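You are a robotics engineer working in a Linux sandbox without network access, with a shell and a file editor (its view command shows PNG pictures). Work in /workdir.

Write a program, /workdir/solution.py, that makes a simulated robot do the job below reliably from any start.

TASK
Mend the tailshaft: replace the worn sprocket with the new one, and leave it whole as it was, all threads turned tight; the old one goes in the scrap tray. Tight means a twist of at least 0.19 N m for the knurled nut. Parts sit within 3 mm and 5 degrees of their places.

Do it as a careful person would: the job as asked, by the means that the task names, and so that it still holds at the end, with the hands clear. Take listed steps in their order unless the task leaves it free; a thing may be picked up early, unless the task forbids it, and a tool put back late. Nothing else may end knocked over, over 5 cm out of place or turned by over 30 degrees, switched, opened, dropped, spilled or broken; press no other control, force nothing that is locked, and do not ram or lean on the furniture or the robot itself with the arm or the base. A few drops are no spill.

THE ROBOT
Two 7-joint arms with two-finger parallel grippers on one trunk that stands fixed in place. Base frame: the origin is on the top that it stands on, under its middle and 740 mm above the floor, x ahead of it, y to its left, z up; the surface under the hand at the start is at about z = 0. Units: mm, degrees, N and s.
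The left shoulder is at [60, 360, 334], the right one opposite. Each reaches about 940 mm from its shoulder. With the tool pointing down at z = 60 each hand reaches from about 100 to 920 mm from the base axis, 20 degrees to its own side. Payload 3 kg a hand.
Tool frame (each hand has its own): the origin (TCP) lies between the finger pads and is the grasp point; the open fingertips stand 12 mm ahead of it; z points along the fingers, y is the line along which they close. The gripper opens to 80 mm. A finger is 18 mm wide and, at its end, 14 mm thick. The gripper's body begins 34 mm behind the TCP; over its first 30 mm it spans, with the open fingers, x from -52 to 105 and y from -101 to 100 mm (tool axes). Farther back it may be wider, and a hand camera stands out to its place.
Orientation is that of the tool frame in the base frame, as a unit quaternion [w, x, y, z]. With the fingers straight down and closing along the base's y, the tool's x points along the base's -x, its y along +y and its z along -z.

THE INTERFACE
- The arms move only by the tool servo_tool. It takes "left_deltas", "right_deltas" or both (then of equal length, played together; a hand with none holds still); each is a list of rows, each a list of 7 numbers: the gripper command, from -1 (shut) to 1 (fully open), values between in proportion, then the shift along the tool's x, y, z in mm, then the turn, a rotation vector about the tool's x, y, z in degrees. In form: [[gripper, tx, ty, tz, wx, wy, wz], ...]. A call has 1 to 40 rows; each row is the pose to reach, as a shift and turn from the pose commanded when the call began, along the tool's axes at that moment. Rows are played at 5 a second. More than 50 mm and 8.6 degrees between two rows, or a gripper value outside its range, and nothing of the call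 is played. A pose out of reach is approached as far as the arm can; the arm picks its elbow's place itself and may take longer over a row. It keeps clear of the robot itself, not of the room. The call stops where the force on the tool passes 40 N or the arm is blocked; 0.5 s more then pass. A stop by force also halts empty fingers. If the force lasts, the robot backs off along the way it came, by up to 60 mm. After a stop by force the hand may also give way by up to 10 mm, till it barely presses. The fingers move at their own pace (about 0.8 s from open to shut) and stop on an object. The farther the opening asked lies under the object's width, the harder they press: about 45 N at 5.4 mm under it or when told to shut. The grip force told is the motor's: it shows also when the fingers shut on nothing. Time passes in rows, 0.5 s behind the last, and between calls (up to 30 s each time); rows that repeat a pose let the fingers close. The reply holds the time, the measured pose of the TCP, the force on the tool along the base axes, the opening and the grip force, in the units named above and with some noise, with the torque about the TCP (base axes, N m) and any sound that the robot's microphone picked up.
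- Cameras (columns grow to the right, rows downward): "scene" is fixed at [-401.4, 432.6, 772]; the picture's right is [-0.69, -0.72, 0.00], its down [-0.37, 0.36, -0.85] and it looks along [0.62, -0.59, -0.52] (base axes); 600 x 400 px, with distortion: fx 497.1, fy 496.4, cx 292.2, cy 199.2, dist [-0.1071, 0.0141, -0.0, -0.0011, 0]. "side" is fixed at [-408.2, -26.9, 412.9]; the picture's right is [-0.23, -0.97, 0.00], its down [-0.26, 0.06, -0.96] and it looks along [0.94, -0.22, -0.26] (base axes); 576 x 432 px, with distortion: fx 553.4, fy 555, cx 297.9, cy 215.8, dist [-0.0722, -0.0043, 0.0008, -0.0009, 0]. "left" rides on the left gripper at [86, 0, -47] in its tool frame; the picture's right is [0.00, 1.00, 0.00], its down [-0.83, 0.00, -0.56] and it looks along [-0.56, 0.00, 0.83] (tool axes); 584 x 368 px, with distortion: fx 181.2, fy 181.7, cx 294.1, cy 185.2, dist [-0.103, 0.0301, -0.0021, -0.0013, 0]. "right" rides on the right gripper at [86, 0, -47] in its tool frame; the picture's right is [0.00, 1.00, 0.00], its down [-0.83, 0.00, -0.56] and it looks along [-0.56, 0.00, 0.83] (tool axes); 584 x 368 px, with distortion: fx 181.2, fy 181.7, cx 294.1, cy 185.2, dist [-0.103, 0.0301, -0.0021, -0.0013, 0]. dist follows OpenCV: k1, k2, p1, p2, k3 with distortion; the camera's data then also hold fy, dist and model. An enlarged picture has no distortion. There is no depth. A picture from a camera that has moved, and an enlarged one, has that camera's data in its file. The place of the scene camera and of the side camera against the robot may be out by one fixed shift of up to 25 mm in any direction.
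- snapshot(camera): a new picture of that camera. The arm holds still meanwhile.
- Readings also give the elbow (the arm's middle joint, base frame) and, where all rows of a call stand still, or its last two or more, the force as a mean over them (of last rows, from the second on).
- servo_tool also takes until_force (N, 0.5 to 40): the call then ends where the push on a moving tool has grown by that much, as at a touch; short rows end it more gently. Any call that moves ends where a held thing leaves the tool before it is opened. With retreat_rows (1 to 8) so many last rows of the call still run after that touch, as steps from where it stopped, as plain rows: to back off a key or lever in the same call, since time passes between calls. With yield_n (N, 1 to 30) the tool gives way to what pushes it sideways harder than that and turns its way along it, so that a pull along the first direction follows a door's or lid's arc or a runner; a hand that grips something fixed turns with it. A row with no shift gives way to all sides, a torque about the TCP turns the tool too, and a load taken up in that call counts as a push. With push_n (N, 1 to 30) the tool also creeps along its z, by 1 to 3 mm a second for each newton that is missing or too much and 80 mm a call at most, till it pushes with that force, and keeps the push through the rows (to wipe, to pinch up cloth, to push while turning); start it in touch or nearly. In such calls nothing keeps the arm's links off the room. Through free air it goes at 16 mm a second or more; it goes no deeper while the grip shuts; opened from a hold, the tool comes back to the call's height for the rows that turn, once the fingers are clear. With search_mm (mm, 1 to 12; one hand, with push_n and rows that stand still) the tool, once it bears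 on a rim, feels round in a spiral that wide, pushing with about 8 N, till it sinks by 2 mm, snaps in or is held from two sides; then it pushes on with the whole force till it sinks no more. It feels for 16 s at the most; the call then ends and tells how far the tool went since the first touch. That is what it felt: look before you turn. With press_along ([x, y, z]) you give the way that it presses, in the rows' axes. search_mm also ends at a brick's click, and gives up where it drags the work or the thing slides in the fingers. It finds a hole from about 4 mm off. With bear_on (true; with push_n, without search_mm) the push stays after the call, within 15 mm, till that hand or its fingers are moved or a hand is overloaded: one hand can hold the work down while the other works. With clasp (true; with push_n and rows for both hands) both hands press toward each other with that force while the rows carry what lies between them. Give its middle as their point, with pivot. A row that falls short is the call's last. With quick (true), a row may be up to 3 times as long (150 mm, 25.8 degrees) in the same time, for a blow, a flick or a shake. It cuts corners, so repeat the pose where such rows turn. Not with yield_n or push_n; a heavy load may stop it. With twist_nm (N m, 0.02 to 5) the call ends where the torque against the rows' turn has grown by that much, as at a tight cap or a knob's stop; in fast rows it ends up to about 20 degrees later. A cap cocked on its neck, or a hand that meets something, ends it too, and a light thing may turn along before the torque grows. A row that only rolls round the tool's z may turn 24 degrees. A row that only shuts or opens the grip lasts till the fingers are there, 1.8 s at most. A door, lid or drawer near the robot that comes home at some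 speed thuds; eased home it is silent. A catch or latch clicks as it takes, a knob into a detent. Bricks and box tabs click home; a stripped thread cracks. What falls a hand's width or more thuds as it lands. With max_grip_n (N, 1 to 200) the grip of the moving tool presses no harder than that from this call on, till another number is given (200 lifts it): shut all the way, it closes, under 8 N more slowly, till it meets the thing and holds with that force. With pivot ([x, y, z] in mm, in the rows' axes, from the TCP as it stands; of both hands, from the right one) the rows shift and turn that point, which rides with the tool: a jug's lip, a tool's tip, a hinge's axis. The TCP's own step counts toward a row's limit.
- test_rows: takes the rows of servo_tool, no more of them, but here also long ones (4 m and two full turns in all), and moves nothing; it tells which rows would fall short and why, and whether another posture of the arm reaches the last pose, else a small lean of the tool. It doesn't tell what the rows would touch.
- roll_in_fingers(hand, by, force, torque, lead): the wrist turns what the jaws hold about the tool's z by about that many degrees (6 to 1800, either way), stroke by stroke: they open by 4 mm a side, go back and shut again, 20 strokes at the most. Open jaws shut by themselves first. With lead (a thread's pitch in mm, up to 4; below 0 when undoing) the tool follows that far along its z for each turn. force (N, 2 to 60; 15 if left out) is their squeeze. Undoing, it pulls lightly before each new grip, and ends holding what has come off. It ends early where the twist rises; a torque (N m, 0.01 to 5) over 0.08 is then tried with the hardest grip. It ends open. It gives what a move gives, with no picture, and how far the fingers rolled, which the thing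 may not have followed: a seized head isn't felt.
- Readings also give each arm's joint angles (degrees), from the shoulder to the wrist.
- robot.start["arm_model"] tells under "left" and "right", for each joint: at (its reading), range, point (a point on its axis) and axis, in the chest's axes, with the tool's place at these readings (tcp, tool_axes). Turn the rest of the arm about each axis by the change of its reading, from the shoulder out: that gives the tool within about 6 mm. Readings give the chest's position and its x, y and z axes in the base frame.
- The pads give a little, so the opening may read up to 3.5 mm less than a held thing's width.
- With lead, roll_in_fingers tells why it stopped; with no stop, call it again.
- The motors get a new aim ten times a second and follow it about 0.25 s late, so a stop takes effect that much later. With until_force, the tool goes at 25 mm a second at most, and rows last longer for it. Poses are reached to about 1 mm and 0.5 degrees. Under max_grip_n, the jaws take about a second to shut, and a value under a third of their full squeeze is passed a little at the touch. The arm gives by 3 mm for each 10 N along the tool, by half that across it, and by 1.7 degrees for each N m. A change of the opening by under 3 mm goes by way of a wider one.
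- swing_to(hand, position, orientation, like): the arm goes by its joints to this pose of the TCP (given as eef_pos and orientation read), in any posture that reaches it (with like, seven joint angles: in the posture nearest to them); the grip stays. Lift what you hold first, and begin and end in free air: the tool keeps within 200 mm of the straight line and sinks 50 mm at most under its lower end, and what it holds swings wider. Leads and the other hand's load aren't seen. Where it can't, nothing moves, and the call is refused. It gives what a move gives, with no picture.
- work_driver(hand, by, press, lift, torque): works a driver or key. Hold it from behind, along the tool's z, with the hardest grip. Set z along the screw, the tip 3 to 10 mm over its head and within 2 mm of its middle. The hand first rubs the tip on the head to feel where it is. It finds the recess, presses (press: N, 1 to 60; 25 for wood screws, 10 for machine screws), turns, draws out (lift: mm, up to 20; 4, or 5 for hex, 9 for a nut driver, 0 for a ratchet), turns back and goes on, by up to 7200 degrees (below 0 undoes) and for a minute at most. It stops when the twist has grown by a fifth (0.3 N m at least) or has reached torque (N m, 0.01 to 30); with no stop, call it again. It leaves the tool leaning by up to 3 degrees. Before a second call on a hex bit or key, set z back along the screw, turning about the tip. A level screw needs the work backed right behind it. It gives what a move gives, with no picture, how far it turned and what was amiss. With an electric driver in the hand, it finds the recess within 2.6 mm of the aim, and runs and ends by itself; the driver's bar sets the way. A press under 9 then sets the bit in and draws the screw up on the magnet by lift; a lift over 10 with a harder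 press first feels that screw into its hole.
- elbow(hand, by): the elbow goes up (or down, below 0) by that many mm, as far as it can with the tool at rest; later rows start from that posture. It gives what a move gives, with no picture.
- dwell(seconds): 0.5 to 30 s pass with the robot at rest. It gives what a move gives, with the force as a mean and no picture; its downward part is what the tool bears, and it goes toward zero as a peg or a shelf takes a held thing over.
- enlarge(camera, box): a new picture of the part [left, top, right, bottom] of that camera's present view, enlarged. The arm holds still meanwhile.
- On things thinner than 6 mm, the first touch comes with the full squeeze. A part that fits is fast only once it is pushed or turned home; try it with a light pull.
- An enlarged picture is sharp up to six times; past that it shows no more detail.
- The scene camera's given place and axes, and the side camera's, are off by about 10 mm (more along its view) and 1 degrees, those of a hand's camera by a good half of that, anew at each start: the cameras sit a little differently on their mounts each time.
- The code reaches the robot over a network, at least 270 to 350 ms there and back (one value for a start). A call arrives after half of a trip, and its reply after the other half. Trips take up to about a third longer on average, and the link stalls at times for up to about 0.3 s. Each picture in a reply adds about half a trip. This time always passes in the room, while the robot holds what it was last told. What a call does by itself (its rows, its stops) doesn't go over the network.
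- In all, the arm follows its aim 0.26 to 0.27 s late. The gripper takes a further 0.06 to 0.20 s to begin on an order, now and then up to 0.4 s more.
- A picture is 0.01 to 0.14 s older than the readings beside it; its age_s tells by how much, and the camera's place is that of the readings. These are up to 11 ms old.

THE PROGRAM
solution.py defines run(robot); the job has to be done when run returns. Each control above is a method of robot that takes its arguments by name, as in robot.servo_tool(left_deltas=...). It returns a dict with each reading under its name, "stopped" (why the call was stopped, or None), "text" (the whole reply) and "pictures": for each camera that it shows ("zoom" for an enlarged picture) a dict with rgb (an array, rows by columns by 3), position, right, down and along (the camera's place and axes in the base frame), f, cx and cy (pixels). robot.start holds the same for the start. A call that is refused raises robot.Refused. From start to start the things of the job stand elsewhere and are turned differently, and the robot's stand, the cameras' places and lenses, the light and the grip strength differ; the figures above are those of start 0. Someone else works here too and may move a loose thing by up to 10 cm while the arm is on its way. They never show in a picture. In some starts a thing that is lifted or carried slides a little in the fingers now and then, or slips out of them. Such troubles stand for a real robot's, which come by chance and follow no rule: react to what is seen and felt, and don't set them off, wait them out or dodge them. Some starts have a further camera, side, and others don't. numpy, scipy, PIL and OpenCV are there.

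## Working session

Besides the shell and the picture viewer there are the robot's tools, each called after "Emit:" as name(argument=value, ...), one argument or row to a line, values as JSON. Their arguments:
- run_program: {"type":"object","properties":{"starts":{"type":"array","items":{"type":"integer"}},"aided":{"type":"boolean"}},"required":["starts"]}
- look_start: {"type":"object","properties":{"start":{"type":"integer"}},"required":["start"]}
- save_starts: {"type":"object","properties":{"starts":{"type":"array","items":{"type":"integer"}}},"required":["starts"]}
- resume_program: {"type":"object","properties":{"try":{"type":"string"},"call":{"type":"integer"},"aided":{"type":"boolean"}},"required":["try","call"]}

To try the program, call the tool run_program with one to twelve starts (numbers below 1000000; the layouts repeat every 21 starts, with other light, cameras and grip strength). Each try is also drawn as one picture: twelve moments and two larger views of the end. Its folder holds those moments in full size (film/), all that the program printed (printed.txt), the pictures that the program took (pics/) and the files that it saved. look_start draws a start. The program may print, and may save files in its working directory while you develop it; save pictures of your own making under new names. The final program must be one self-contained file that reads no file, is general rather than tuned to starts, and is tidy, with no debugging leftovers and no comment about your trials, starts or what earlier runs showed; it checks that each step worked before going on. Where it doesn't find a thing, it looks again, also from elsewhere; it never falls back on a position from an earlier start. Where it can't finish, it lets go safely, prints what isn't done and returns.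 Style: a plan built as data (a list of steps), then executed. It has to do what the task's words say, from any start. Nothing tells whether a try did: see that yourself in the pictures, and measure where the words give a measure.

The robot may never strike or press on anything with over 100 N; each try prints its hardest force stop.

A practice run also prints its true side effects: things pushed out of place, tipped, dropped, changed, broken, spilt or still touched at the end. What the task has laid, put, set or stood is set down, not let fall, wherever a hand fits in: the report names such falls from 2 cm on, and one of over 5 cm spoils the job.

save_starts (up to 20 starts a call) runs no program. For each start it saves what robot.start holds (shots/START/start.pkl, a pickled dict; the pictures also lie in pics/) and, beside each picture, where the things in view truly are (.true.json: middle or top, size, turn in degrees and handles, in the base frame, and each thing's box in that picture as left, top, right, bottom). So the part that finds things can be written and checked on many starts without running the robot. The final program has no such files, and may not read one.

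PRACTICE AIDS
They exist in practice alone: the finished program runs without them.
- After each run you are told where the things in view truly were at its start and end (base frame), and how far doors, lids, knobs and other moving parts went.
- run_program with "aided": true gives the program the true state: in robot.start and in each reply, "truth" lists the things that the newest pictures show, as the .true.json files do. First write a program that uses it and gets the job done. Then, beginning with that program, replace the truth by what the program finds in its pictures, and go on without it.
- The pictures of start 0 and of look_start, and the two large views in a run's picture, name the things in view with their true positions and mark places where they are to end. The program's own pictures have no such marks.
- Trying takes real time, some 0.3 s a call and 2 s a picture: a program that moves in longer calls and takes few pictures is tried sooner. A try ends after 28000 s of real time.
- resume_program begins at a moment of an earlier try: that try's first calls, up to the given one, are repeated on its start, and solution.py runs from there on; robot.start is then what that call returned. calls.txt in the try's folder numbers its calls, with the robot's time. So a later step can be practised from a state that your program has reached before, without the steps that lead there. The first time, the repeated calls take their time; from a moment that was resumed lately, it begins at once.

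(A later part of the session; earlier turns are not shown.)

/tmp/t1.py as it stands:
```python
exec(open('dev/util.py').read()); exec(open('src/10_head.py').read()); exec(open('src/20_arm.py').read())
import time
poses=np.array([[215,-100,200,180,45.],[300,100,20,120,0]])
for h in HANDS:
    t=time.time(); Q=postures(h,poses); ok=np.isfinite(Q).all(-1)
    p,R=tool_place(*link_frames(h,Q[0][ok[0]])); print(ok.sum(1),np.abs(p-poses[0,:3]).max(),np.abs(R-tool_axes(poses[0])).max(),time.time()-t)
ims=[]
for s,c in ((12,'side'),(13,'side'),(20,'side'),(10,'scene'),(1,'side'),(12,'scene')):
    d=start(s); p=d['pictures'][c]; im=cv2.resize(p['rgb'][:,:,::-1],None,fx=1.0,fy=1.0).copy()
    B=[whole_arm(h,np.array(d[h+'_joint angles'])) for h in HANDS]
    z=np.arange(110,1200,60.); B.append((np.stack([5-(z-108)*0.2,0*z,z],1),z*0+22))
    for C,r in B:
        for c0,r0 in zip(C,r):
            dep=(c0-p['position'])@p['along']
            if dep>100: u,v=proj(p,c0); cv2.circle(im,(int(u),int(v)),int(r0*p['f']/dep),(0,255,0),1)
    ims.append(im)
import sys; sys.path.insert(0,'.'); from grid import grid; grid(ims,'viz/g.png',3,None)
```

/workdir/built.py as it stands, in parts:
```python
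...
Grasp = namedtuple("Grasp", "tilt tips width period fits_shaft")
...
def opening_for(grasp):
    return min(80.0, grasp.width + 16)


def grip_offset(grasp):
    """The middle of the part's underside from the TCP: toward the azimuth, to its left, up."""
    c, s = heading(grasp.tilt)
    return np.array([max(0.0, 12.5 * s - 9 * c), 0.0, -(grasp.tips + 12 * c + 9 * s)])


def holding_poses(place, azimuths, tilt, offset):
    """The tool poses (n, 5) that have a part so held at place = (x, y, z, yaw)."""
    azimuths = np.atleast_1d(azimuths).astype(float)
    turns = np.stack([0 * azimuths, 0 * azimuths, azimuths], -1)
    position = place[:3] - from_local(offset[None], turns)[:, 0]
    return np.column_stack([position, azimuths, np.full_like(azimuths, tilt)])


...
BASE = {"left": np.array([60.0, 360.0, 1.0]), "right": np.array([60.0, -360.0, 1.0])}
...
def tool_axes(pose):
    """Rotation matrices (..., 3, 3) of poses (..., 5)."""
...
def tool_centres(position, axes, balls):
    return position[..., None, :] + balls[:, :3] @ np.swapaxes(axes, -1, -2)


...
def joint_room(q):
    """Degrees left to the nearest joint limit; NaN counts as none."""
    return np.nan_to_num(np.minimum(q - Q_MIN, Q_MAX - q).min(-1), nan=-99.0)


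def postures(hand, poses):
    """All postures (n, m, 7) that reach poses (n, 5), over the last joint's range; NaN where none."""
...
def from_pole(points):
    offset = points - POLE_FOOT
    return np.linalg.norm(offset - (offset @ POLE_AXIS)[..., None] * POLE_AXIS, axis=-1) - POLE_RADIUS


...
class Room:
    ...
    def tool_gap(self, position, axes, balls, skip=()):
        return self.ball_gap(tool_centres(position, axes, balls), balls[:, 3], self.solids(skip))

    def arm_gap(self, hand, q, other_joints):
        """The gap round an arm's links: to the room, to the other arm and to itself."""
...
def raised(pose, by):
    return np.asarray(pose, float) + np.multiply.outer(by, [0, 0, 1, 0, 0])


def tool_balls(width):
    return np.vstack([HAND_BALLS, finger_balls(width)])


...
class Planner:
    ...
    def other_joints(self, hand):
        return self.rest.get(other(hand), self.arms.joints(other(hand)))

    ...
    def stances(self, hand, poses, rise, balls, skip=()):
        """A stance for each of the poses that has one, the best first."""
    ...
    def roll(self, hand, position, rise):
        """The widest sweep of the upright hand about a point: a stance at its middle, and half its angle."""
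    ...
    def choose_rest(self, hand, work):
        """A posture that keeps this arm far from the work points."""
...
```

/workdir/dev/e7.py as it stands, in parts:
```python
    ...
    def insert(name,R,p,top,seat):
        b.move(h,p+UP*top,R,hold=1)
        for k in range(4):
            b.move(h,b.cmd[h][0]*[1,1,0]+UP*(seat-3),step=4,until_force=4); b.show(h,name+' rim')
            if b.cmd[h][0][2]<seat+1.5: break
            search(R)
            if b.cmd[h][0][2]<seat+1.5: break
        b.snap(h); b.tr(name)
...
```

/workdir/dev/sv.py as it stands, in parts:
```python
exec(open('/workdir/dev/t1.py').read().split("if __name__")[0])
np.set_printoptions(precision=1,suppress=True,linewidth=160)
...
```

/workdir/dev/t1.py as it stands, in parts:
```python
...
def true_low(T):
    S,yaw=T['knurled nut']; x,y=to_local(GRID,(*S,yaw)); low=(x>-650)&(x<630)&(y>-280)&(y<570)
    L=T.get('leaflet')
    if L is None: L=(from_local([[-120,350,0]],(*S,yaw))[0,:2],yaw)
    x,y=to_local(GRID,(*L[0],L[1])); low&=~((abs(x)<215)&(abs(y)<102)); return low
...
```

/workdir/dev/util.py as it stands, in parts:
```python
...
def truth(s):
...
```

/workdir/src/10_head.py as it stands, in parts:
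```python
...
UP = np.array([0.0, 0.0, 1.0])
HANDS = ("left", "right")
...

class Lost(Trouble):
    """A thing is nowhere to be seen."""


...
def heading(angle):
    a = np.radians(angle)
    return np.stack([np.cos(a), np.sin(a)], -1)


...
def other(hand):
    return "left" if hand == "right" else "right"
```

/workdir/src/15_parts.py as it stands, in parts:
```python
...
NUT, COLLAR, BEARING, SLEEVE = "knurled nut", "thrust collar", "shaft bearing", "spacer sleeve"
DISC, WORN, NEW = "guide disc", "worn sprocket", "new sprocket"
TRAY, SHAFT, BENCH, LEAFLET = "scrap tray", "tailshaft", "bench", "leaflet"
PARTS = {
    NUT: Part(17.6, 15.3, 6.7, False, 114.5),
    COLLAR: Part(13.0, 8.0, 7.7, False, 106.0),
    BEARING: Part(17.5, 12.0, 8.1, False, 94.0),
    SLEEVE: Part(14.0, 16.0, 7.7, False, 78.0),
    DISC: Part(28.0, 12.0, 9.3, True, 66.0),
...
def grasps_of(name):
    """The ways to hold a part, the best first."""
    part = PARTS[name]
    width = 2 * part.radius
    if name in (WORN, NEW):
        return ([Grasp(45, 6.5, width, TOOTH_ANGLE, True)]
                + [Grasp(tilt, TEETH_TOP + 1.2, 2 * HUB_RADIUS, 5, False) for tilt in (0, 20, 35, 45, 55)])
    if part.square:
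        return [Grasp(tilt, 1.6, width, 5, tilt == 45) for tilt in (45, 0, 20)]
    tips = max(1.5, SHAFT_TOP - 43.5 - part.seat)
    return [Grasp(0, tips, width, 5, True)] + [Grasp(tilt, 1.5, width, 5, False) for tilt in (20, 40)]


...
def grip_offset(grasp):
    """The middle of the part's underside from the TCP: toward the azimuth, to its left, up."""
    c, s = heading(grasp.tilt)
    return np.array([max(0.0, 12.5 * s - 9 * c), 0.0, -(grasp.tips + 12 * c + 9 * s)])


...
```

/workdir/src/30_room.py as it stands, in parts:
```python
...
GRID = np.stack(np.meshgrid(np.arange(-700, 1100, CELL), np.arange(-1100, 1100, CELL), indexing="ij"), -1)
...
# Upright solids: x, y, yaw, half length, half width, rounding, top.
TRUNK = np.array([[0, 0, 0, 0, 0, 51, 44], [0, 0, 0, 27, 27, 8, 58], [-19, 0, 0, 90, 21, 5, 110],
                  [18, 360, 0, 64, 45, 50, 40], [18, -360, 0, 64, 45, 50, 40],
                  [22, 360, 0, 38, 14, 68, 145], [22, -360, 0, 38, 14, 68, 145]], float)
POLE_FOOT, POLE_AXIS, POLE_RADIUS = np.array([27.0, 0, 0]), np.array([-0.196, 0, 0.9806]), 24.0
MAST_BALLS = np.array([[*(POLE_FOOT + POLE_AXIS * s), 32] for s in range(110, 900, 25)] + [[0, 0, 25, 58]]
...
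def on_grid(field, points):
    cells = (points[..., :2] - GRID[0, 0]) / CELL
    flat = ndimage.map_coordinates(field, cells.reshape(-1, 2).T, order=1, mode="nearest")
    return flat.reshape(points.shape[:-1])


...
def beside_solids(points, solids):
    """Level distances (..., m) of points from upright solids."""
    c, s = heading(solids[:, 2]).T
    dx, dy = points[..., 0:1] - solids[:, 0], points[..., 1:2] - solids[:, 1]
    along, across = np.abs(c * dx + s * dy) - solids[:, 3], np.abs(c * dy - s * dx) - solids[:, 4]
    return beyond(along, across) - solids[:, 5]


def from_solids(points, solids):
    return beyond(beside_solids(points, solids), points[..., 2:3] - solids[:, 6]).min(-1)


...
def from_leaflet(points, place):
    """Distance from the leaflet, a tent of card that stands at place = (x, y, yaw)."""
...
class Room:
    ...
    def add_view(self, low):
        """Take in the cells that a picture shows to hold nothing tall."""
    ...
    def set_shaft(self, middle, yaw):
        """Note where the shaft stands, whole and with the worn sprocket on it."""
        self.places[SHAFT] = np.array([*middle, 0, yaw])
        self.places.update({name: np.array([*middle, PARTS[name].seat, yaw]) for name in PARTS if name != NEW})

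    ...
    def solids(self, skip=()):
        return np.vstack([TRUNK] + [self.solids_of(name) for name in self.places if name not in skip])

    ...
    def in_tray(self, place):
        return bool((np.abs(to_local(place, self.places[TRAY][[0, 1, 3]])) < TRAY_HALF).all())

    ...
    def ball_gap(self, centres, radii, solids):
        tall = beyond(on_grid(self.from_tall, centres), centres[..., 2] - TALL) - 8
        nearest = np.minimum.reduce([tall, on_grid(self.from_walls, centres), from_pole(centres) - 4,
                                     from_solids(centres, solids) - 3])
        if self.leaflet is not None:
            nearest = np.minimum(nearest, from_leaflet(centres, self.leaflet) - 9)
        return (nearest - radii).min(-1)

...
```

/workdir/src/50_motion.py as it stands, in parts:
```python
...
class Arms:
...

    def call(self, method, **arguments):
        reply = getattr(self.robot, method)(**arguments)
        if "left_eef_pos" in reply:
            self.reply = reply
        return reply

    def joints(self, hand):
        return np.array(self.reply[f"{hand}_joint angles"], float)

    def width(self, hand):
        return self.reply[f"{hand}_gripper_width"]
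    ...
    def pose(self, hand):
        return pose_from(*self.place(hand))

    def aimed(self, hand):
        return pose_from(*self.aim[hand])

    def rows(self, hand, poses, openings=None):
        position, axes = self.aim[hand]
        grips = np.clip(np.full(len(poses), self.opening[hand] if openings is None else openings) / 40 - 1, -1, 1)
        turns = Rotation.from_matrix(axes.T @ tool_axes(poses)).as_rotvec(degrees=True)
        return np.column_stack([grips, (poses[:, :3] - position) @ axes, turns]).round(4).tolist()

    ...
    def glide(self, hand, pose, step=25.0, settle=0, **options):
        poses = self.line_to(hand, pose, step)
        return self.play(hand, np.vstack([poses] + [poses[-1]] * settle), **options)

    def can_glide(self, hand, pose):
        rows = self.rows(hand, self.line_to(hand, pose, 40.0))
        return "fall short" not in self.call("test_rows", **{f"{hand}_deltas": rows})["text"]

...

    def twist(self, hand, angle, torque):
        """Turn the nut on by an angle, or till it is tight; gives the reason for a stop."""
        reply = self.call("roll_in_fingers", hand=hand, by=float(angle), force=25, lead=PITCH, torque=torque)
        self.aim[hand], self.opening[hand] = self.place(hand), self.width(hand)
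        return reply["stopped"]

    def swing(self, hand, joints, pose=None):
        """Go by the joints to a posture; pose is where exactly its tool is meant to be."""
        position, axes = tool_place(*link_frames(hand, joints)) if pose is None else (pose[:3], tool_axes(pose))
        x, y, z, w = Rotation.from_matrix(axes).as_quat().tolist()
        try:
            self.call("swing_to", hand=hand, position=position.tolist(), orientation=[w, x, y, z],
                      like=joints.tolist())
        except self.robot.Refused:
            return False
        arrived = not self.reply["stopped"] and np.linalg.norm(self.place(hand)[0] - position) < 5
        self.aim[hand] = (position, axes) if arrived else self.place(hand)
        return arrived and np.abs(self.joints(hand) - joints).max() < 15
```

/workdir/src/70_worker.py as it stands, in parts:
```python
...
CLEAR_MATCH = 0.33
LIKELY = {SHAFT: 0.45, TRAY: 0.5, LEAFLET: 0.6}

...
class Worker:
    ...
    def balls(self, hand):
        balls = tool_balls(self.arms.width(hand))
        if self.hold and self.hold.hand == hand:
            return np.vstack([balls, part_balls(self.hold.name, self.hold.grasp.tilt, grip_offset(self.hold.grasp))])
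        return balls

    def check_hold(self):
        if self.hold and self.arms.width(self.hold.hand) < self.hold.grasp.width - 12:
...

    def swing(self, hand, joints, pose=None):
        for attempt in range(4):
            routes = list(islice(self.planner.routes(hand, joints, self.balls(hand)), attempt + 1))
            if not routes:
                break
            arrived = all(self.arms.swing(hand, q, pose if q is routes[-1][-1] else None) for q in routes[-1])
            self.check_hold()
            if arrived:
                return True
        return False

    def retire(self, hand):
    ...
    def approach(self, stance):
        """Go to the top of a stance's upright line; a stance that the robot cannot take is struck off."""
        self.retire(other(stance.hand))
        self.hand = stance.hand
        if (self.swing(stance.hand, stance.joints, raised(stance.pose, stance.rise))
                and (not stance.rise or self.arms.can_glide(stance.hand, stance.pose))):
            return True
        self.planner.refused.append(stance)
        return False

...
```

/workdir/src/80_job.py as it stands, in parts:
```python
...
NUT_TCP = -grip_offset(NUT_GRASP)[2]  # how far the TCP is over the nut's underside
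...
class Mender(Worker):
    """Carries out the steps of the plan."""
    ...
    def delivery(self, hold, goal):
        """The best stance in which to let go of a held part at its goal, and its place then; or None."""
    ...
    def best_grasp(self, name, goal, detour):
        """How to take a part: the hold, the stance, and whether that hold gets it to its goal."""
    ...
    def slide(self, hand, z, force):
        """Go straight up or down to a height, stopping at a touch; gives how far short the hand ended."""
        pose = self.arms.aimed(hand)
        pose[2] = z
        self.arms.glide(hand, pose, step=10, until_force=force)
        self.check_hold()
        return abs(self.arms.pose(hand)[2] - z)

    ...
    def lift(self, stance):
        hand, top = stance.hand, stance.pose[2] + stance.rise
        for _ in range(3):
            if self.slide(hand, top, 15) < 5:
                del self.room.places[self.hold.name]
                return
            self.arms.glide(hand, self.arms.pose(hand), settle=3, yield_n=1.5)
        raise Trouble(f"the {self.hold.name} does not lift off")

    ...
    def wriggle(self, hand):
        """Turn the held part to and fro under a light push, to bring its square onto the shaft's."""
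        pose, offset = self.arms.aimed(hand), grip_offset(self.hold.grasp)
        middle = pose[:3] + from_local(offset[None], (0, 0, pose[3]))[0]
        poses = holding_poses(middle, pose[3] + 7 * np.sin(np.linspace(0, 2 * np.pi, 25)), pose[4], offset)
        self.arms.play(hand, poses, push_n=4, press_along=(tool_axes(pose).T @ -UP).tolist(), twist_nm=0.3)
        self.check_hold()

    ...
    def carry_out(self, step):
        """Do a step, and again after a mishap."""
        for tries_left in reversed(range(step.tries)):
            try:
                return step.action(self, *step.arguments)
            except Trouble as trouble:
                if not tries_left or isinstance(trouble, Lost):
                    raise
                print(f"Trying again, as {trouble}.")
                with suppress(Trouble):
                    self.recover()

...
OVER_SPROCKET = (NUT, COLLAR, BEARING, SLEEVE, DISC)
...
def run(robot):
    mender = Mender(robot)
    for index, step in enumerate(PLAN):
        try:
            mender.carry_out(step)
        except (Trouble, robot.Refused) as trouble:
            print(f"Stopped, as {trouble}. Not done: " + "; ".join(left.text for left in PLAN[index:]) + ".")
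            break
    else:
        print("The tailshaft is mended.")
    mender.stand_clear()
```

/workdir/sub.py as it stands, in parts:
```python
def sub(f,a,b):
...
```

```bash
cd /workdir; cat runs/01[789]*/log.txt | grep REFUSED | sed 's/^ *[0-9.]* *//' | cut -c1-230 | sort | uniq -c | sort -rn | head; cat dev/c2.py | head -50; cat dev/t1.py; cat dev/util.py | head -60
```

```text
    380 REFUSED swing_to it found no way there; nothing moved
      1 REFUSED servo_tool row 1 steps farther than a row can; nothing moved
import sys,glob,re; sys.argv=sys.argv[:1]
exec(open('/workdir/dev/pv.py').read())
D=[d for f in sorted(glob.glob('data/probe_*.pkl')) for d in pickle.load(open(f,'rb'))]
def classes(h,q,o):
    c=arm_centres(h,q); oc=arm_centres(other(h),o); p,R=tool_place(*link_frames(h,q)); tb=tool_balls(80); tc=tool_centres(p,R,tb)
    mov={'fore':(c[12:20],ARM_RADII[12:20]),'wrist':(c[20:27],ARM_RADII[20:27]),'body':(tc[:27],tb[:27,3]),'cam':(tc[27:30],tb[27:30,3]),'fing':(tc[30:],tb[30:,3])}
    own=3 if h=='left' else 4; oth=7-own; g={}
    for k,(C,r) in mov.items():
        g[k,'mast']=min((from_solids(C,TRUNK[:3])-r).min(),(from_pole(C)-r).min())
        g[k,'foot']=(from_solids(C,TRUNK[[own,own+2]])-r).min(); g[k,'ofoot']=(from_solids(C,TRUNK[[oth,oth+2]])-r).min()
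        g[k,'l1']=between_balls(C,r,c[:4],ARM_RADII[:4]); g[k,'oarm']=between_balls(C,r,oc,ARM_RADII)
        if k!='fore': g[k,'l2']=between_balls(C,r,c[4:9],ARM_RADII[4:9])
    g['fore','l2']=between_balls(c[16:20],ARM_RADII[16:20],c[4:8],ARM_RADII[4:8])
    return g
if __name__=='__main__':
    print(len(D),[d['kind'] for d in D].count('approach'),'not good',sum(not d.get('good',True) for d in D))
    low={}; ref=[]
    for d in D:
        if d['kind']=='approach': continue
        if d['good']:
            for k,v in classes(d['h'],d['q'],d['o']).items(): low.setdefault(k,[]).append(round(v))
        if d['j']<len(d['Q'])-1 and d['good']:
            g=classes(d['h'],d['Q'][d['j']+1],d['o']); ref.append((d['kind'],[(k[0]+'-'+k[1],round(g[k])) for k in sorted(g,key=g.get)[:3]]))
    for k,v in low.items(): print(k,sorted(v)[:6])
    for r in sorted(ref): print(r)
    for d in [d for d in D if d['kind']!='approach' and 'short' in d['txt']][:4]: print(d['j'],len(d['Q']),d['txt'][:500])
    print('test_rows short',sum('fall short' in d.get('txt','') for d in D),'swing refused',len(ref))
import sys,time
exec(open('/workdir/dev/util.py').read()); start_of=start
exec(open('/workdir/built.py').read())
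class FakeArms:
    def __init__(s,st): s.q={h:np.array(st[h+'_joint angles'],float) for h in HANDS}
    def joints(s,h): return s.q[h]
def true_low(T):
    S,yaw=T['knurled nut']; x,y=to_local(GRID,(*S,yaw)); low=(x>-650)&(x<630)&(y>-280)&(y<570)
    L=T.get('leaflet')
    if L is None: L=(from_local([[-120,350,0]],(*S,yaw))[0,:2],yaw)
    x,y=to_local(GRID,(*L[0],L[1])); low&=~((abs(x)<215)&(abs(y)<102)); return low
def setup(s):
    T=truth(s); arms=FakeArms(start_of(s)); room=Room(arms.q); pl=Planner(room,arms); L=T.get('leaflet'); room.leaflet=None if L is None else np.array([*L[0],L[1]]); room.add_view(true_low(T))
    S,yaw=T['knurled nut']; room.places[SHAFT]=np.array([*S,0,yaw])
    for n,p in PARTS.items(): room.places[n]=np.array([*S,p.seat,yaw])
    room.places[NEW]=np.array([*T['new sprocket'][0],0,T['new sprocket'][1]]); room.places[TRAY]=np.array([*T['scrap tray'][0],0,T['scrap tray'][1]])
    for h in HANDS:
        work=np.array([[*S,200],[*S,450],[*((S+BASE[other(h)][:2])/2),550],[*room.places[TRAY][:2],300],[*room.places[NEW][:2],300]])
        pl.choose_rest(h,work); 
    return T,arms,room,pl
if __name__=='__main__':
  for s in range(21):
    t=time.time(); T,arms,room,pl=setup(s); S=room.places[SHAFT]; out=f'{s:2d} S{S[:2]}'
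    def st(h,name,place,g,skip,rise):
        ps=holding_poses(place,place[3]+np.arange(0,360,g.period),g.tilt,grip_offset(g))
        f=pl.stances(h,ps,rise,tool_balls(min(80,g.width+18)),skip); return f'{len(f)}/{f[0].cost:.0f}' if f else '-'
    print(out,'new',room.places[NEW][:2],'leaflet',room.leaflet)
    full=dict(room.places)
    for h in HANDS:
        room.places=dict(full); r,half=pl.roll(h,[*S[:2],128],45)
        a=['   ',h,'roll',half,r and round(r.cost),'sleeve',st(h,'spacer sleeve',room.places['spacer sleeve'],grasps_of('spacer sleeve')[0],room.stack(),70),
          'worn',st(h,WORN,room.places[WORN],grasps_of(WORN)[0],room.stack(),110)]
        room.places={k:v for k,v in full.items() if k in(SHAFT,NEW,TRAY)}
        print(*a,'new',*[st(h,NEW,room.places[NEW],g,[NEW],40) for g in grasps_of(NEW)],
          '| tray',*[st(h,WORN,room.places[TRAY]+[0,0,4,0],g,[WORN],50) for g in grasps_of(WORN)[1:]])
exec(open('/workdir/dev/lib0.py').read())
def load(path):
    p=json.load(open(path.replace('.png','.json'))); p={k:(np.array(v) if isinstance(v,list) else v) for k,v in p.items()}
    p['rgb']=cv2.imread(path)[:,:,::-1].copy(); return p
def ortho(p,z,x0,x1,y0,y1,s=1.0,grid=50):
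    X,Y=np.meshgrid(np.arange(x1,x0,-s),np.arange(y1,y0,-s),indexing='ij')
    P=np.stack([X,Y,np.full_like(X,z)],-1); u,v=proj(p,P)
    im=cv2.remap(p['rgb'][:,:,::-1],u.astype('f4'),v.astype('f4'),cv2.INTER_CUBIC)
    if grid:
        o=im.copy()
        for x in np.arange(np.ceil(x0/grid)*grid,x1,grid):
            r=int((x1-x)/s); cv2.line(o,(0,r),(im.shape[1],r),(0,255,255),1); cv2.putText(im,str(int(x)),(2,r-2),0,0.4,(0,255,255))
        for y in np.arange(np.ceil(y0/grid)*grid,y1,grid):
            c=int((y1-y)/s); cv2.line(o,(c,0),(c,im.shape[0]),(0,255,255),1); cv2.putText(im,str(int(y)),(c+2,12),0,0.4,(0,255,255))
        im=cv2.addWeighted(im,0.8,o,0.2,0)
    return im
def ray(p,u,v):
    pt=np.array([[[u,v]]],float); K=np.array([[p['f'],0,p['cx']],[0,p.get('fy',p['f']),p['cy']],[0,0,1]])
    x,y=cv2.undistortPoints(pt,K,np.array(p.get('dist',np.zeros(5)),float))[0,0]
    d=x*p['right']+y*p['down']+p['along']; return d/np.linalg.norm(d)
import glob
def start(s): return pickle.load(open(f'/workdir/shots/{s}/start.pkl','rb'))
def truth(s):
    T={}
    for k in (s%21,s%21+21,s%21+42):
        for f in glob.glob(f'/workdir/shots/{k}/pics/*.true.json'):
            for t in json.load(open(f))['things']:
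                n=t['name']
                if n=='guide disc' and t['centre'][2]<50: continue
                c=t.get('centre',t.get('top')); T[n]=(np.array(c[:2]),t['yaw'])
    return T
```

```bash
cd /workdir; cat dev/sv2.py; cat dev/pv.py; ls data shots | head -80; grep -h "STOP" runs/018*/log.txt | sed 's/.*STOP//' | sed 's/[0-9.]\+/N/g' | sort | uniq -c | sort -rn | cut -c1-260
```

```text
exec(open("/workdir/dev/sv.py").read().rsplit("if __name__",1)[0])
tiles=[]
for s in (0,1,2,3,5,7,8,9,11,13,15,18):
    w,views=views_of(s); T=truth(s); room=w.room; t=time.time()
    f=sightings(views,LEAFLET,(room.off_bench<-40)&~room.seen_low&(room.under_robot>70),20,360); L=T.get('leaflet')
    print(s,'leaflet',[(p[[0,1,3]].round().tolist(),round(q,2)) for p,q in f[:2]],'err',L and (np.array(to_local(f[0][0][:2],(*L[0],L[1]))).round(),wrap(f[0][0][3]-L[1]).round(1)),round(time.time()-t,1))
    room.leaflet=f[0][0][[0,1,3]]; room.add_view(room.seen_low)
    f2=sightings(views,TRAY,room.off_bench<0,15,180); L=T['scrap tray']; print('   tray',f2[0][0][:2]-L[0],wrap(f2[0][0][3]-L[1],180).round(1),[round(q,2) for p,q in f2],end=' '); room.places[TRAY]=f2[0][0]
    for n,k in ((SHAFT,NUT),(NEW,NEW)):
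        f2=sightings(views,n,room.vacant(n),5); print(n,[((p[:2]-T[k][0]).round().astype(int).tolist(),float(round(q,2))) for p,q in f2[:2]],end=' ')
    print()
    if s in(2,5,9,11,13,7):
      for v in views[2:4]:
        im=v.picture['rgb'][...,::-1].copy(); P=np.array([[x,*yz] for x in(-210,210) for yz in LEAFLET_SECTION])
        for i,j in((0,1),(1,2),(3,4),(4,5),(0,3),(1,4),(2,5)):
            for u in v.pixels(from_local(np.linspace(P[i],P[j],25),room.leaflet)): cv2.circle(im,tuple(np.clip(u,-9,999).astype(int).tolist()),1,(0,255,255),-1)
        tiles.append(im)
cv2.imwrite('viz/a.png',cv2.resize(np.vstack([np.hstack(tiles[i:i+4]) for i in (0,4,8)]),None,fx=.85,fy=.85,interpolation=cv2.INTER_AREA))
# usage: python3 dev/pv.py log.pkl cols width i j k ...   -> viz/a.png with the matched outlines
import sys,pickle
exec(open('/workdir/built.py').read())
np.set_printoptions(precision=1,suppress=True,linewidth=160)
def load(f):
    L=pickle.load(open(f,'rb'))
    for e in L['pics']:
        if e['pic']['rgb'].ndim<3: e['pic']['rgb']=cv2.imdecode(e['pic']['rgb'],1)
    return L
def view_of(e):
    v=View(e['pic'],np.zeros(6),e.get('screens',MAST_BALLS))
    if 'campos' in e: v.position,v.axes=e['campos'],e['camaxes']
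    return v
def tile(e,i,w,marks=True,gamma=0.7):
    im=(255*(e['pic']['rgb'][...,::-1]/255.)**gamma).astype('u1').copy(); v=view_of(e)
    if e['matches'] and marks:
        n,p0,p,q,a=max(e['matches'],key=lambda m:m[3]); P=placed(outline_of(n)[:,:3],p)
        for u,s in zip(v.pixels(P),v.sees(P)): cv2.circle(im,tuple(np.clip(u,-9,9999).round().astype(int).tolist()),2,(0,255,0) if s else (0,0,255),-1)
        cv2.putText(im,f'{n} {q:.2f}',(60,25),0,.8,(0,255,255),2)
    cv2.putText(im,str(i),(5,25),0,.8,(0,255,255),2)
    return cv2.resize(im,(w,int(w*368/584)),interpolation=cv2.INTER_AREA)
def montage(T,cols,out='/workdir/viz/a.png'):
    T=T+[0*T[0]]*(-len(T)%cols); cv2.imwrite(out,np.vstack([np.hstack(T[i:i+cols]) for i in range(0,len(T),cols)]))
if __name__=='__main__' and len(sys.argv)>4:
    L=load(sys.argv[1]); montage([tile(L['pics'][int(i)],i,int(sys.argv[3])) for i in sys.argv[4:]],int(sys.argv[2]))
data:
full_17.pkl
mast5.pkl
probe_0.pkl
probe_11.pkl
probe_12.pkl
probe_7.pkl
r18_0.pkl
r18_14.pkl
r18_18.pkl
r18_2.pkl
r18_8.pkl
r18_9.pkl
survey_0.pkl
survey_1.pkl
survey_13.pkl
survey_15.pkl
survey_18.pkl
survey_2.pkl
survey_3.pkl
survey_7.pkl
survey_8.pkl
survey_9.pkl
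sv_11.pkl
sv_5.pkl
sv_9.pkl

shots:
0
1
10
11
12
13
14
15
16
17
18
19
2
20
21
22
23
24
25
26
27
28
29
3
30
31
32
33
34
35
36
37
38
39
4
5
6
7
8
9
     56  stopped in row N (right hand): touch 
     40  stopped in row N (left hand): touch 
      8  stopped in row N (left hand): it sank and bears again, or is held from two sides; the commanded pose is now the measured one 
      6  stopped in row N (right hand): it sank and bears again, or is held from two sides; the commanded pose is now the measured one 
      4  the twist at the wrist rose to the torque asked for 
      4  stopped (left hand): the force on the tool passed its limit at N N (the readings are from after the stop); the commanded pose is now the measured one 
      1  stopped in row N (left hand): the held thing left the tool; the commanded pose is now the measured one 
      1  stopped (left hand): the arm was blocked (forearm on something outside); the commanded pose is now the measured one 
```

```bash
cd /workdir; cat > /tmp/e1.py <<'EOF'
import sys; sys.path.insert(0,'/workdir')
from sub import sub
sub('10_head.py','''class Lost(Trouble):''','''class Refusal(Trouble):
    """The robot would not carry out a call."""


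class Lost(Trouble):''')
s=open('/workdir/src/50_motion.py').read()
a=s.index('    def call('); b=s.index('    def joints(')
s=s[:a]+'''    def call(self, method, **arguments):
        try:
            reply = getattr(self.robot, method)(**arguments)
        except self.robot.Refused as refusal:
            raise Refusal(f"{method} was refused ({refusal})") from None
        if "left_eef_pos" in reply:
            self.reply = reply
        return reply

'''+s[b:]
a=s.index('    def rows('); b=s.index('    def twist(')
s=s[:a]+'''    def rows(self, hand, positions, axes, openings=None):
        start, frame = self.aim[hand]
        openings = np.full(len(positions), self.opening[hand] if openings is None else openings)
        turns = Rotation.from_matrix(frame.T @ axes).as_rotvec(degrees=True)
        rows = np.column_stack([np.clip(openings / 40 - 1, -1, 1), (positions - start) @ frame, turns])
        return {f"{hand}_deltas": rows.round(4).tolist()}

    def send(self, hand, positions, axes, openings=None, **options):
        """Go through the tool places; gives the reason if the hand did not get to the last one."""
        reply = self.call("servo_tool", **self.rows(hand, positions, axes, openings), **options)
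        stop = reply["stopped"] or ("out of reach" if "out of reach" in reply["text"] else None)
        upright = max(np.ptp(positions[:, :2], axis=0).max(), 60 * np.ptp(axes, axis=0).max()) < 0.5
        self.aim[hand] = positions[-1], axes[-1]
        if openings is not None:
            self.opening[hand] = openings[-1]
        if stop and "on the row's line" in stop and upright:
            self.aim[hand] = np.append(positions[-1, :2], self.pose(hand)[2]), axes[-1]
        elif stop or "push_n" in options or "yield_n" in options:
            self.aim[hand] = self.place(hand)
        return stop

    def play(self, hand, poses, openings=None, **options):
        return self.send(hand, poses[:, :3], tool_axes(poses), openings, **options)

    def stay(self, hand, count, **options):
        return self.send(hand, *(np.array([each] * count) for each in self.aim[hand]), **options)

    def upright_line(self, hand, z, step):
        position, axes = self.aim[hand]
        count = int(np.clip(np.ceil(abs(z - position[2]) / step), 1, 40))
        return position + np.outer(np.linspace(0, z - position[2], count + 1)[1:], UP), np.array([axes] * count)

    def can_sink(self, hand, z):
        return "fall short" not in self.call("test_rows", **self.rows(hand, *self.upright_line(hand, z, 40)))["text"]

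    def set_jaws(self, hand, opening):
        self.opening[hand] = float(min(opening, 80.0))
        self.stay(hand, 1)

'''+s[b:]
s=s.replace('''        try:
            self.call("swing_to", hand=hand, position=position.tolist(), orientation=[w, x, y, z],
                      like=joints.tolist())
        except self.robot.Refused:
            return False
''','''        self.call("swing_to", hand=hand, position=position.tolist(), orientation=[w, x, y, z], like=joints.tolist())
''')
open('/workdir/src/50_motion.py','w').write(s)

sub('70_worker.py','''        for attempt in range(4):
            routes = list(islice(self.planner.routes(hand, joints, self.balls(hand)), attempt + 1))
            if not routes:
                break
            arrived = all(self.arms.swing(hand, q, pose if q is routes[-1][-1] else None) for q in routes[-1])
            self.check_hold()
            if arrived:
                return True
        return False
''','''        """Go to a posture by a clear route; False if there is none, or the robot does not follow it."""
        for attempt in range(3):
            routes = list(islice(self.planner.routes(hand, joints, self.balls(hand)), attempt + 1))
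            if not routes:
                break
            with suppress(Refusal):
                arrived = all(self.arms.swing(hand, q, pose if q is routes[-1][-1] else None) for q in routes[-1])
                self.check_hold()
                if arrived or self.arms.reply["stopped"]:
                    return arrived
        return False
''')
sub('70_worker.py','self.arms.can_glide(stance.hand, stance.pose)','self.arms.can_sink(stance.hand, stance.pose[2])')
sub('70_worker.py','TRAY: 0.5,','TRAY: 0.6,')
sub('80_job.py','''        pose = self.arms.aimed(hand)
        pose[2] = z
        self.arms.glide(hand, pose, step=10, until_force=force)
''','''        self.arms.send(hand, *self.arms.upright_line(hand, z, 10), until_force=force)
''')
sub('80_job.py','self.arms.glide(hand, self.arms.pose(hand), settle=3, yield_n=1.5)','self.arms.stay(hand, 4, yield_n=1.5)')
sub('80_job.py','''        pose = self.arms.aimed(hand)
        self.arms.play(hand, np.array([pose, pose]), push_n=8, search_mm=4,
                       press_along=(tool_axes(pose).T @ -UP).tolist())
''','''        self.arms.stay(hand, 2, push_n=8, search_mm=4, press_along=(-UP @ self.arms.aim[hand][1]).tolist())
''')
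sub('80_job.py','press_along=(tool_axes(pose).T @ -UP).tolist(), twist_nm','press_along=(-UP @ tool_axes(pose)).tolist(), twist_nm')
sub('80_job.py','except (Trouble, robot.Refused) as trouble:','except Trouble as trouble:')
sub('30_room.py','''TRUNK = np.array([[0, 0, 0, 0, 0, 51, 44], [0, 0, 0, 27, 27, 8, 58], [-19, 0, 0, 90, 21, 5, 110],
                  [18, 360, 0, 64, 45, 50, 40], [18, -360, 0, 64, 45, 50, 40],
                  [22, 360, 0, 38, 14, 68, 145], [22, -360, 0, 38, 14, 68, 145]], float)
''','''ARM_FEET = np.array([[18, 360, 0, 64, 45, 50, 40], [18, -360, 0, 64, 45, 50, 40],
                     [22, 360, 0, 38, 14, 68, 145], [22, -360, 0, 38, 14, 68, 145]], float)
TRUNK = np.vstack([[0, 0, 0, 0, 0, 51, 44], [0, 0, 0, 27, 27, 8, 58], [-19, 0, 0, 90, 21, 5, 110], ARM_FEET])
''')
sub('30_room.py','from_solids(centres, solids) - 3])','from_solids(centres, solids) - 3, from_solids(centres, ARM_FEET) - 26])')
sub('15_parts.py','for tilt in (0, 20, 35, 45, 55)])','for tilt in (0, 20, 35, 45, 55, -15, -28)])')
sub('15_parts.py','''    c, s = heading(grasp.tilt)
    return np.array([max(0.0, 12.5 * s - 9 * c), 0.0, -(grasp.tips + 12 * c + 9 * s)])''','''    c, s = heading(abs(grasp.tilt))
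    return np.array([max(0.0, 12.5 * s - 9 * c), 0.0, -(grasp.tips + 12 * c + 9 * s)])''')
EOF
python3 /tmp/e1.py && ./build.sh
cat > dev/t2.py <<'EOF'
# offline feasibility of grasping NEW at its start place and at moved places
import sys,time
exec(open('/workdir/dev/t1.py').read().split("if __name__")[0].replace('class FakeArms','class FakeArms0'))
class R:
    Refused=KeyError
def mender(s):
    r=R(); r.start=start_of(s); m=Mender(r); T=truth(s); room=m.room; L=T.get('leaflet')
    m.arms.reply=dict(m.arms.reply)
    room.leaflet=None if L is None else np.array([*L[0],L[1]]); room.add_view(true_low(T)); S,yaw=T['knurled nut']; room.set_shaft(S,yaw)
    room.places[NEW]=np.array([*T['new sprocket'][0],0,T['new sprocket'][1]]); room.places[TRAY]=np.array([*T['scrap tray'][0],0,T['scrap tray'][1]])
    for h in HANDS:
        m.planner.choose_rest(h,np.array([[*S,200],[*S,450],[*((S+BASE[other(h)][:2])/2),550],[*room.places[TRAY][:2],300],[*room.places[NEW][:2],300]]))
    rolls=[m.planner.roll(h,[*S,PARTS[NUT].seat+NUT_TCP],30)[0] for h in HANDS]
    m.main=min(filter(None,rolls),key=lambda st:st.cost).hand
    return m,T
def move(m,name,goal):
    hold,st,direct=m.best_grasp(name,goal,45); m.arms.reply[hold.hand+'_joint angles']=st.joints; del m.room.places[name]
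    st2,place=m.delivery(hold,goal if direct else BENCH); m.room.places[name]=place; m.arms.reply[hold.hand+'_joint angles']=st2.joints
    return hold,st,direct,place
if __name__=='__main__':
  rng=np.random.default_rng(1)
  for s in map(int,sys.argv[1:]):
    t=time.time(); m,T=mender(s); room=m.room
    for n in OVER_SPROCKET: move(m,n,BENCH)
    move(m,WORN,TRAY); p0=room.places[NEW].copy(); out=[]; bad=[]
    free=beside_solids(GRID,room.solids([NEW])).min(-1)
    k=0
    while k<14:
        p=p0+([0,0,0,0] if k==0 else [*rng.normal(0,1.5,2),0,0] if k<3 else [*(rng.uniform(40,100)*heading(rng.uniform(0,360))),0,rng.uniform(0,90)])
        if k>=3 and (on_grid(free,p[None,:3])[0]<43 or from_leaflet(p[:3],room.leaflet)<43 if room.leaflet is not None else on_grid(free,p[None,:3])[0]<43) or on_grid(room.off_bench,p[None,:3])[0]>-40 or room.in_tray(p): continue
        room.places[NEW]=p; k+=1
        try: hold,st,direct=m.best_grasp(NEW,SHAFT,45); out.append(f"{hold.hand[0]}{'T' if hold.grasp.width>60 else hold.grasp.tilt}/{st.cost:.0f}")
        except Trouble: out.append('XX'); bad.append(p[:2].round().astype(int).tolist())
    print(s,m.main[0],p0[:2].round(),*out,bad,f'{time.time()-t:.0f}s',flush=True)
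EOF
(python3 dev/t2.py 0 1 2 3 4 5 6 7 8 9 10 > /tmp/a.txt 2>&1 &) ; python3 dev/t2.py 11 12 13 14 15 16 17 18 19 20 > /tmp/b.txt 2>&1; sleep 20; cat /tmp/a.txt /tmp/b.txt
```

```text
1626 built.py
0 l [ 289. -107.] lT/21 lT/21 lT/21 lT/25 lT/23 lT/20 lT/16 lT/41 lT/17 lT/25 lT/24 lT/22 lT/23 lT/17 [] 4s
1 l [327. 212.] lT/14 lT/14 lT/13 lT/28 lT/24 lT/17 lT/4 lT/6 lT/17 lT/15 lT/5 lT/5 lT/3 lT/15 [] 3s
2 l [  41. -189.] l0/45 l-15/36 l0/43 l20/31 l35/38 l35/47 l-15/46 l20/39 l20/38 l20/40 l0/36 l35/31 l20/45 l35/46 [] 5s
3 l [143.  -3.] lT/13 lT/11 lT/13 l0/23 lT/17 l20/4 lT/37 lT/31 lT/20 l20/3 l35/5 lT/16 lT/39 lT/27 [] 5s
4 l [172. -96.] lT/31 lT/31 lT/31 l0/5 l0/4 l0/19 lT/26 lT/26 lT/40 l0/4 lT/40 lT/26 l0/4 lT/28 [] 6s
5 l [200.  51.] lT/11 lT/11 lT/10 lT/10 lT/9 lT/12 lT/16 lT/21 lT/9 lT/9 lT/9 lT/17 lT/13 lT/18 [] 3s
6 l [204. -47.] l0/7 l0/7 l0/7 lT/29 lT/28 lT/12 lT/26 lT/32 lT/19 lT/16 lT/19 lT/21 lT/8 lT/29 [] 5s
7 r [107. 202.] rT/54 rT/54 rT/56 r20/15 r20/10 rT/9 r0/14 rT/28 r0/9 r0/10 rT/17 r0/12 r45/31 r55/18 [] 5s
8 l [100. -24.] l45/37 XX XX lT/14 lT/11 lT/19 lT/23 lT/15 lT/47 lT/57 lT/16 lT/28 lT/7 lT/18 [[100, -23], [98, -23]] 4s
9 l [  36. -161.] l20/37 l20/37 l20/37 l-28/26 l35/27 l-28/46 l45/32 l-28/12 l35/29 lT/49 l-28/26 l35/34 l35/16 l-28/20 [] 5s
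10 l [152.  86.] l20/16 l20/16 l20/16 l0/20 lT/25 lT/38 l0/19 lT/36 lT/21 lT/30 l20/9 lT/29 lT/45 l0/18 [] 6s
11 r [310. 338.] rT/9 rT/9 rT/9 rT/20 rT/20 r45/7 rT/13 rT/38 rT/22 rT/19 r0/4 rT/15 rT/33 rT/23 [] 3s
12 l [194. 171.] lT/7 lT/7 lT/7 lT/17 lT/16 lT/13 lT/21 lT/21 lT/18 lT/17 lT/10 lT/13 lT/10 lT/16 [] 3s
13 l [ -81. -208.] lT/63 l-28/31 lT/62 l-15/57 l35/29 l35/29 l0/32 l20/32 l20/34 l0/30 l20/27 lT/42 l20/26 l20/27 [] 6s
14 r [196. 430.] r45/19 r45/19 r45/20 r55/22 r55/25 l55/16 rT/27 rT/21 r55/22 r35/13 r55/38 l55/23 rT/13 rT/21 [] 3s
15 l [ 278. -129.] l0/4 l0/4 l0/4 l20/10 l0/6 lT/22 l0/8 l0/4 lT/14 l20/9 l20/6 l0/7 l0/10 l0/12 [] 5s
16 l [  79. -142.] l20/21 l20/21 l20/23 lT/18 lT/11 lT/18 l35/40 l-28/16 l20/47 l20/38 l-15/54 lT/40 l35/25 lT/28 [] 5s
17 r [317. 302.] rT/14 rT/14 rT/16 rT/10 rT/21 rT/10 rT/21 rT/21 rT/26 rT/13 rT/19 rT/21 rT/17 rT/10 [] 2s
18 r [116.  26.] r45/31 r45/32 r45/33 r0/13 r0/10 r20/8 r20/11 rT/34 r-15/10 r20/9 r35/30 r-15/13 r-28/15 rT/26 [] 5s
19 l [205.  71.] lT/18 lT/18 lT/19 lT/14 lT/21 lT/7 lT/8 lT/19 lT/12 lT/33 lT/18 lT/28 lT/19 lT/30 [] 3s
20 l [178. -54.] lT/15 lT/15 lT/16 lT/16 lT/10 lT/21 lT/6 lT/17 lT/36 lT/18 lT/10 l0/8 l0/8 lT/9 [] 3s
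```

```bash
cd /workdir; cat > /tmp/t3.py <<'EOF'
exec(open('/workdir/dev/t2.py').read().split("if __name__=='__main__':\n  rng")[0])
m,T=mender(8); room=m.room
for n in OVER_SPROCKET: move(m,n,BENCH)
move(m,WORN,TRAY); p0=room.places[NEW].copy(); print({k:v.round() for k,v in room.places.items()})
for tilt,w,tips in [(t,41.4,21.2) for t in (-28,-15,0,20,35,45,55,65,75)]+[(45,70,6.5),(55,70,6.5),(30,70,6.5)]:
    g=Grasp(tilt,tips,w,5,False); az=np.arange(0,360,2.5); P=holding_poses(p0,az,tilt,grip_offset(g)); o=[]
    for rise in (0,20,40):
        line=raised(P[:,None],np.linspace(0,rise,3)); gap=room.tool_gap(line[...,:3],tool_axes(line),tool_balls(opening_for(g)),[NEW]).min(1)
        o.append([(float(az[i]),round(gap[i],1)) for i in range(len(az)) if gap[i]>-3 and gap[i]>=gap[i-1] and gap[i]>gap[(i+1)%len(az)]])
    st=[(h[0],[(float(s.pose[3]),round(s.cost)) for s in m.planner.stances(h,P,40,tool_balls(opening_for(g)),[NEW])][:3]) for h in HANDS]
    print(tilt,w,o,st)
EOF
python3 /tmp/t3.py 2>&1 | sed 's/np.float64//g'
```

```text
{'tailshaft': array([215.,   0.,   0., -90.]), 'new sprocket': array([100., -24.,   0.,  89.]), 'scrap tray': array([ 269., -249.,    0., -105.]), 'knurled nut': array([380.,  80.,   0., -60.]), 'thrust collar': array([ 360., -100.,    0.,   75.]), 'shaft bearing': array([ 400.,  -20.,    0., -105.]), 'spacer sleeve': array([ 220.,  180.,    0., -240.]), 'guide disc': array([320., 160.,   0., -75.]), 'worn sprocket': array([280., 260.,   0., -30.])}
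-28 41.4 [[], [], []] [('l', []), ('r', [])]
-15 41.4 [[], [], []] [('l', []), ('r', [])]
0 41.4 [[], [], []] [('l', []), ('r', [])]
20 41.4 [[(200.0, (-1.1))], [(200.0, (-1.1))], [(200.0, (-1.1))]] [('l', []), ('r', [])]
35 41.4 [[(117.5, (-0.8)), (195.0, (1.4))], [(117.5, (-0.8)), (195.0, (1.4))], [(117.5, (-0.8)), (195.0, (1.4))]] [('l', []), ('r', [])]
45 41.4 [[(117.5, (0.7)), (157.5, (6.1)), (192.5, (2.0))], [(117.5, (0.7)), (157.5, (6.1)), (192.5, (2.0))], [(117.5, (0.7)), (157.5, (6.1)), (192.5, (2.0))]] [('l', [(117.5, 37), (115.0, 37)]), ('r', [(117.5, 54), (115.0, 55)])]
55 41.4 [[(110.0, (0.3)), (162.5, (3.4))], [(110.0, (0.3)), (162.5, (3.4))], [(110.0, (0.3)), (162.5, (3.4))]] [('l', [(112.5, 36), (110.0, 36)]), ('r', [(112.5, 54), (110.0, 55)])]
65 41.4 [[(107.5, (1.0))], [(107.5, (1.0))], [(107.5, (1.0))]] [('l', []), ('r', [])]
75 41.4 [[(107.5, (3.0))], [(107.5, (3.0))], [(107.5, (3.0))]] [('l', []), ('r', [])]
45 70 [[(105.0, (-1.8))], [(105.0, (-1.8))], [(105.0, (-1.8))]] [('l', []), ('r', [])]
55 70 [[(105.0, (0.4))], [(105.0, (0.4))], [(105.0, (0.4))]] [('l', [(107.5, 39), (105.0, 41)]), ('r', [(107.5, 58), (105.0, 61)])]
30 70 [[], [], []] [('l', []), ('r', [])]
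```

```bash
cd /workdir; cat > /tmp/t3.py <<'EOF'
exec(open('/workdir/dev/t2.py').read().split("if __name__=='__main__':\n  rng")[0])
np.set_printoptions(precision=0,suppress=True,linewidth=160)
m,T=mender(8); room=m.room
for n in OVER_SPROCKET: move(m,n,BENCH)
move(m,WORN,TRAY); p0=room.places[NEW].copy(); print(T['new sprocket'],room.leaflet)
for tilt,w,tips,az in [(45,41.4,21.2,117.5),(55,41.4,21.2,111),(45,41.4,21.2,157.5),(55,70,6.5,105),(35,41.4,21.2,195)]:
    g=Grasp(tilt,tips,w,5,False); P=holding_poses(p0,az,tilt,grip_offset(g))[0]; B=tool_balls(opening_for(g)); C=tool_centres(P[:3],tool_axes(P),B); S=room.solids([NEW]); r=[]
    for i,(c,b) in enumerate(zip(C,B)):
        r.append((from_pole(c)-b[3],'pole',c,b))
        for s in S: r.append((from_solids(c,s[None])-b[3],str(s),c,b))
    print(tilt,az,P)
    for x in sorted(r,key=lambda x:x[0])[:4]: print('   ',round(float(x[0]),1),*x[1:])
    for h in HANDS:
        q=postures(h,P[None])[0]; q=q[joint_room(q)>3]
        if len(q): gp=room.arm_gap(h,q,m.planner.other_joints(h)); print('  ',h,len(q),gp.max().round(1),q[gp.argmax()])
EOF
python3 /tmp/t3.py 2>&1 | sed 's/np.float64//g'; python3 dev/pv.py data/r18_8.pkl 3 520 0 1 2 3 4 5
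```

```text
(array([100., -24.]), 89.0) [ 546. -100.  -97.]
45 117.5 [101. -26.  36. 118.  45.]
    3.7 [215.   0.   0.   0.   0.   9. 130.] [193.  -2.  74.] [ 12.  93. -42.   9.]
    3.9 [215.   0.   0.   0.   0.   9. 130.] [201. -17.  57.] [-12.  93. -42.   9.]
    5.3 [-19.   0.   0.  90.  21.   5. 110.] [ 69. -40.  34.] [  0. -35.   3.   9.]
    8.3 [215.   0.   0.   0.   0.   9. 130.] [195. -37.  89.] [  0.  78. -75.  25.]
   left 54 6.4 [  6.  83.  72. 121. -54.  94.  58.]
   right 97 6.4 [146.  31. -60. 166. 136.  62.  25.]
55 111 [102. -29.  35. 111.  55.]
    3.9 [-19.   0.   0.  90.  21.   5. 110.] [ 69. -39.  34.] [  0. -35.   3.   9.]
    4.1 [215.   0.   0.   0.   0.  30.  38.] [203. -34.  50.] [-12.  93. -42.   9.]
    8.8 [215.   0.   0.   0.   0.   9. 130.] [199. -21.  69.] [ 12.  93. -42.   9.]
    16.8 [-19.   0.   0.  90.  21.   5. 110.] [ 69. -52.  42.] [  0. -39. -12.   9.]
   left 54 7.8 [-134.  -45. -146.  115.  -11.   82.   22.]
   right 81 7.8 [-139.  -19. -157.  164.  137.   51.   -8.]
45 157.5 [102. -25.  36. 158.  45.]
    9.1 [-19.   0.   0.  90.  21.   5. 110.] [ 78. -15. 140.] [ 92.   0. -55.  21.]
    9.2 [215.   0.   0.   0.   0.   9. 130.] [181.  27.  89.] [  0.  78. -75.  25.]
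    15.7 [215.   0.   0.   0.   0.   9. 130.] [166.  -9.  89.] [  0.  39. -75.  25.]
    15.7 [215.   0. -90.  50.  38.   0.  12.] [162. -39.  32.] [-46.  10. -40.   9.]
   left 43 -41.6 [  3.  55.  58. 136. -22.  51.  61.]
   right 74 -41.6 [ -8.  45.  62. 162.  23.  10.  49.]
55 105 [101. -29.  21. 105.  55.]
    3.4 [-19.   0.   0.  90.  21.   5. 110.] [ 56. -38.  19.] [  0. -46.   3.   9.]
    7.6 [215.   0.   0.   0.   0.  30.  38.] [202. -45.  35.] [-12.  93. -42.   9.]
    8.1 [ 0.  0.  0.  0.  0. 51. 44.] [ 56. -38.  19.] [  0. -46.   3.   9.]
    8.3 [-19.   0.   0.  90.  21.   5. 110.] [ 99. -21. 128.] [ 92.   0. -55.  21.]
   left 55 2.1 [-129.  -46. -149.  114.  -14.   82.   19.]
   right 59 2.1 [-14.  56.  53. 158. 152.  29. -59.]
35 195 [100. -24.  36. 195.  35.]
    4.4 [-19.   0.   0.  90.  21.   5. 110.] [89.  9. 34.] [ 0. 35.  3.  9.]
    4.8 [-19.   0.   0.  90.  21.   5. 110.] [ 58. -35. 134.] [ 92.   0. -55.  21.]
    11.6 [-19.   0.   0.  90.  21.   5. 110.] [97. 15. 46.] [  0.  39. -12.   9.]
    17.0 [-19.   0.   0.  90.  21.   5. 110.] [102.  25.  77.] [ 12.  46. -42.   9.]
   left 55 -25.6 [ 18.  31.  53. 152.  41.  16.  43.]
   right 49 -25.6 [ 158.  -79. -113.  147.  -66.   61.   94.]
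```

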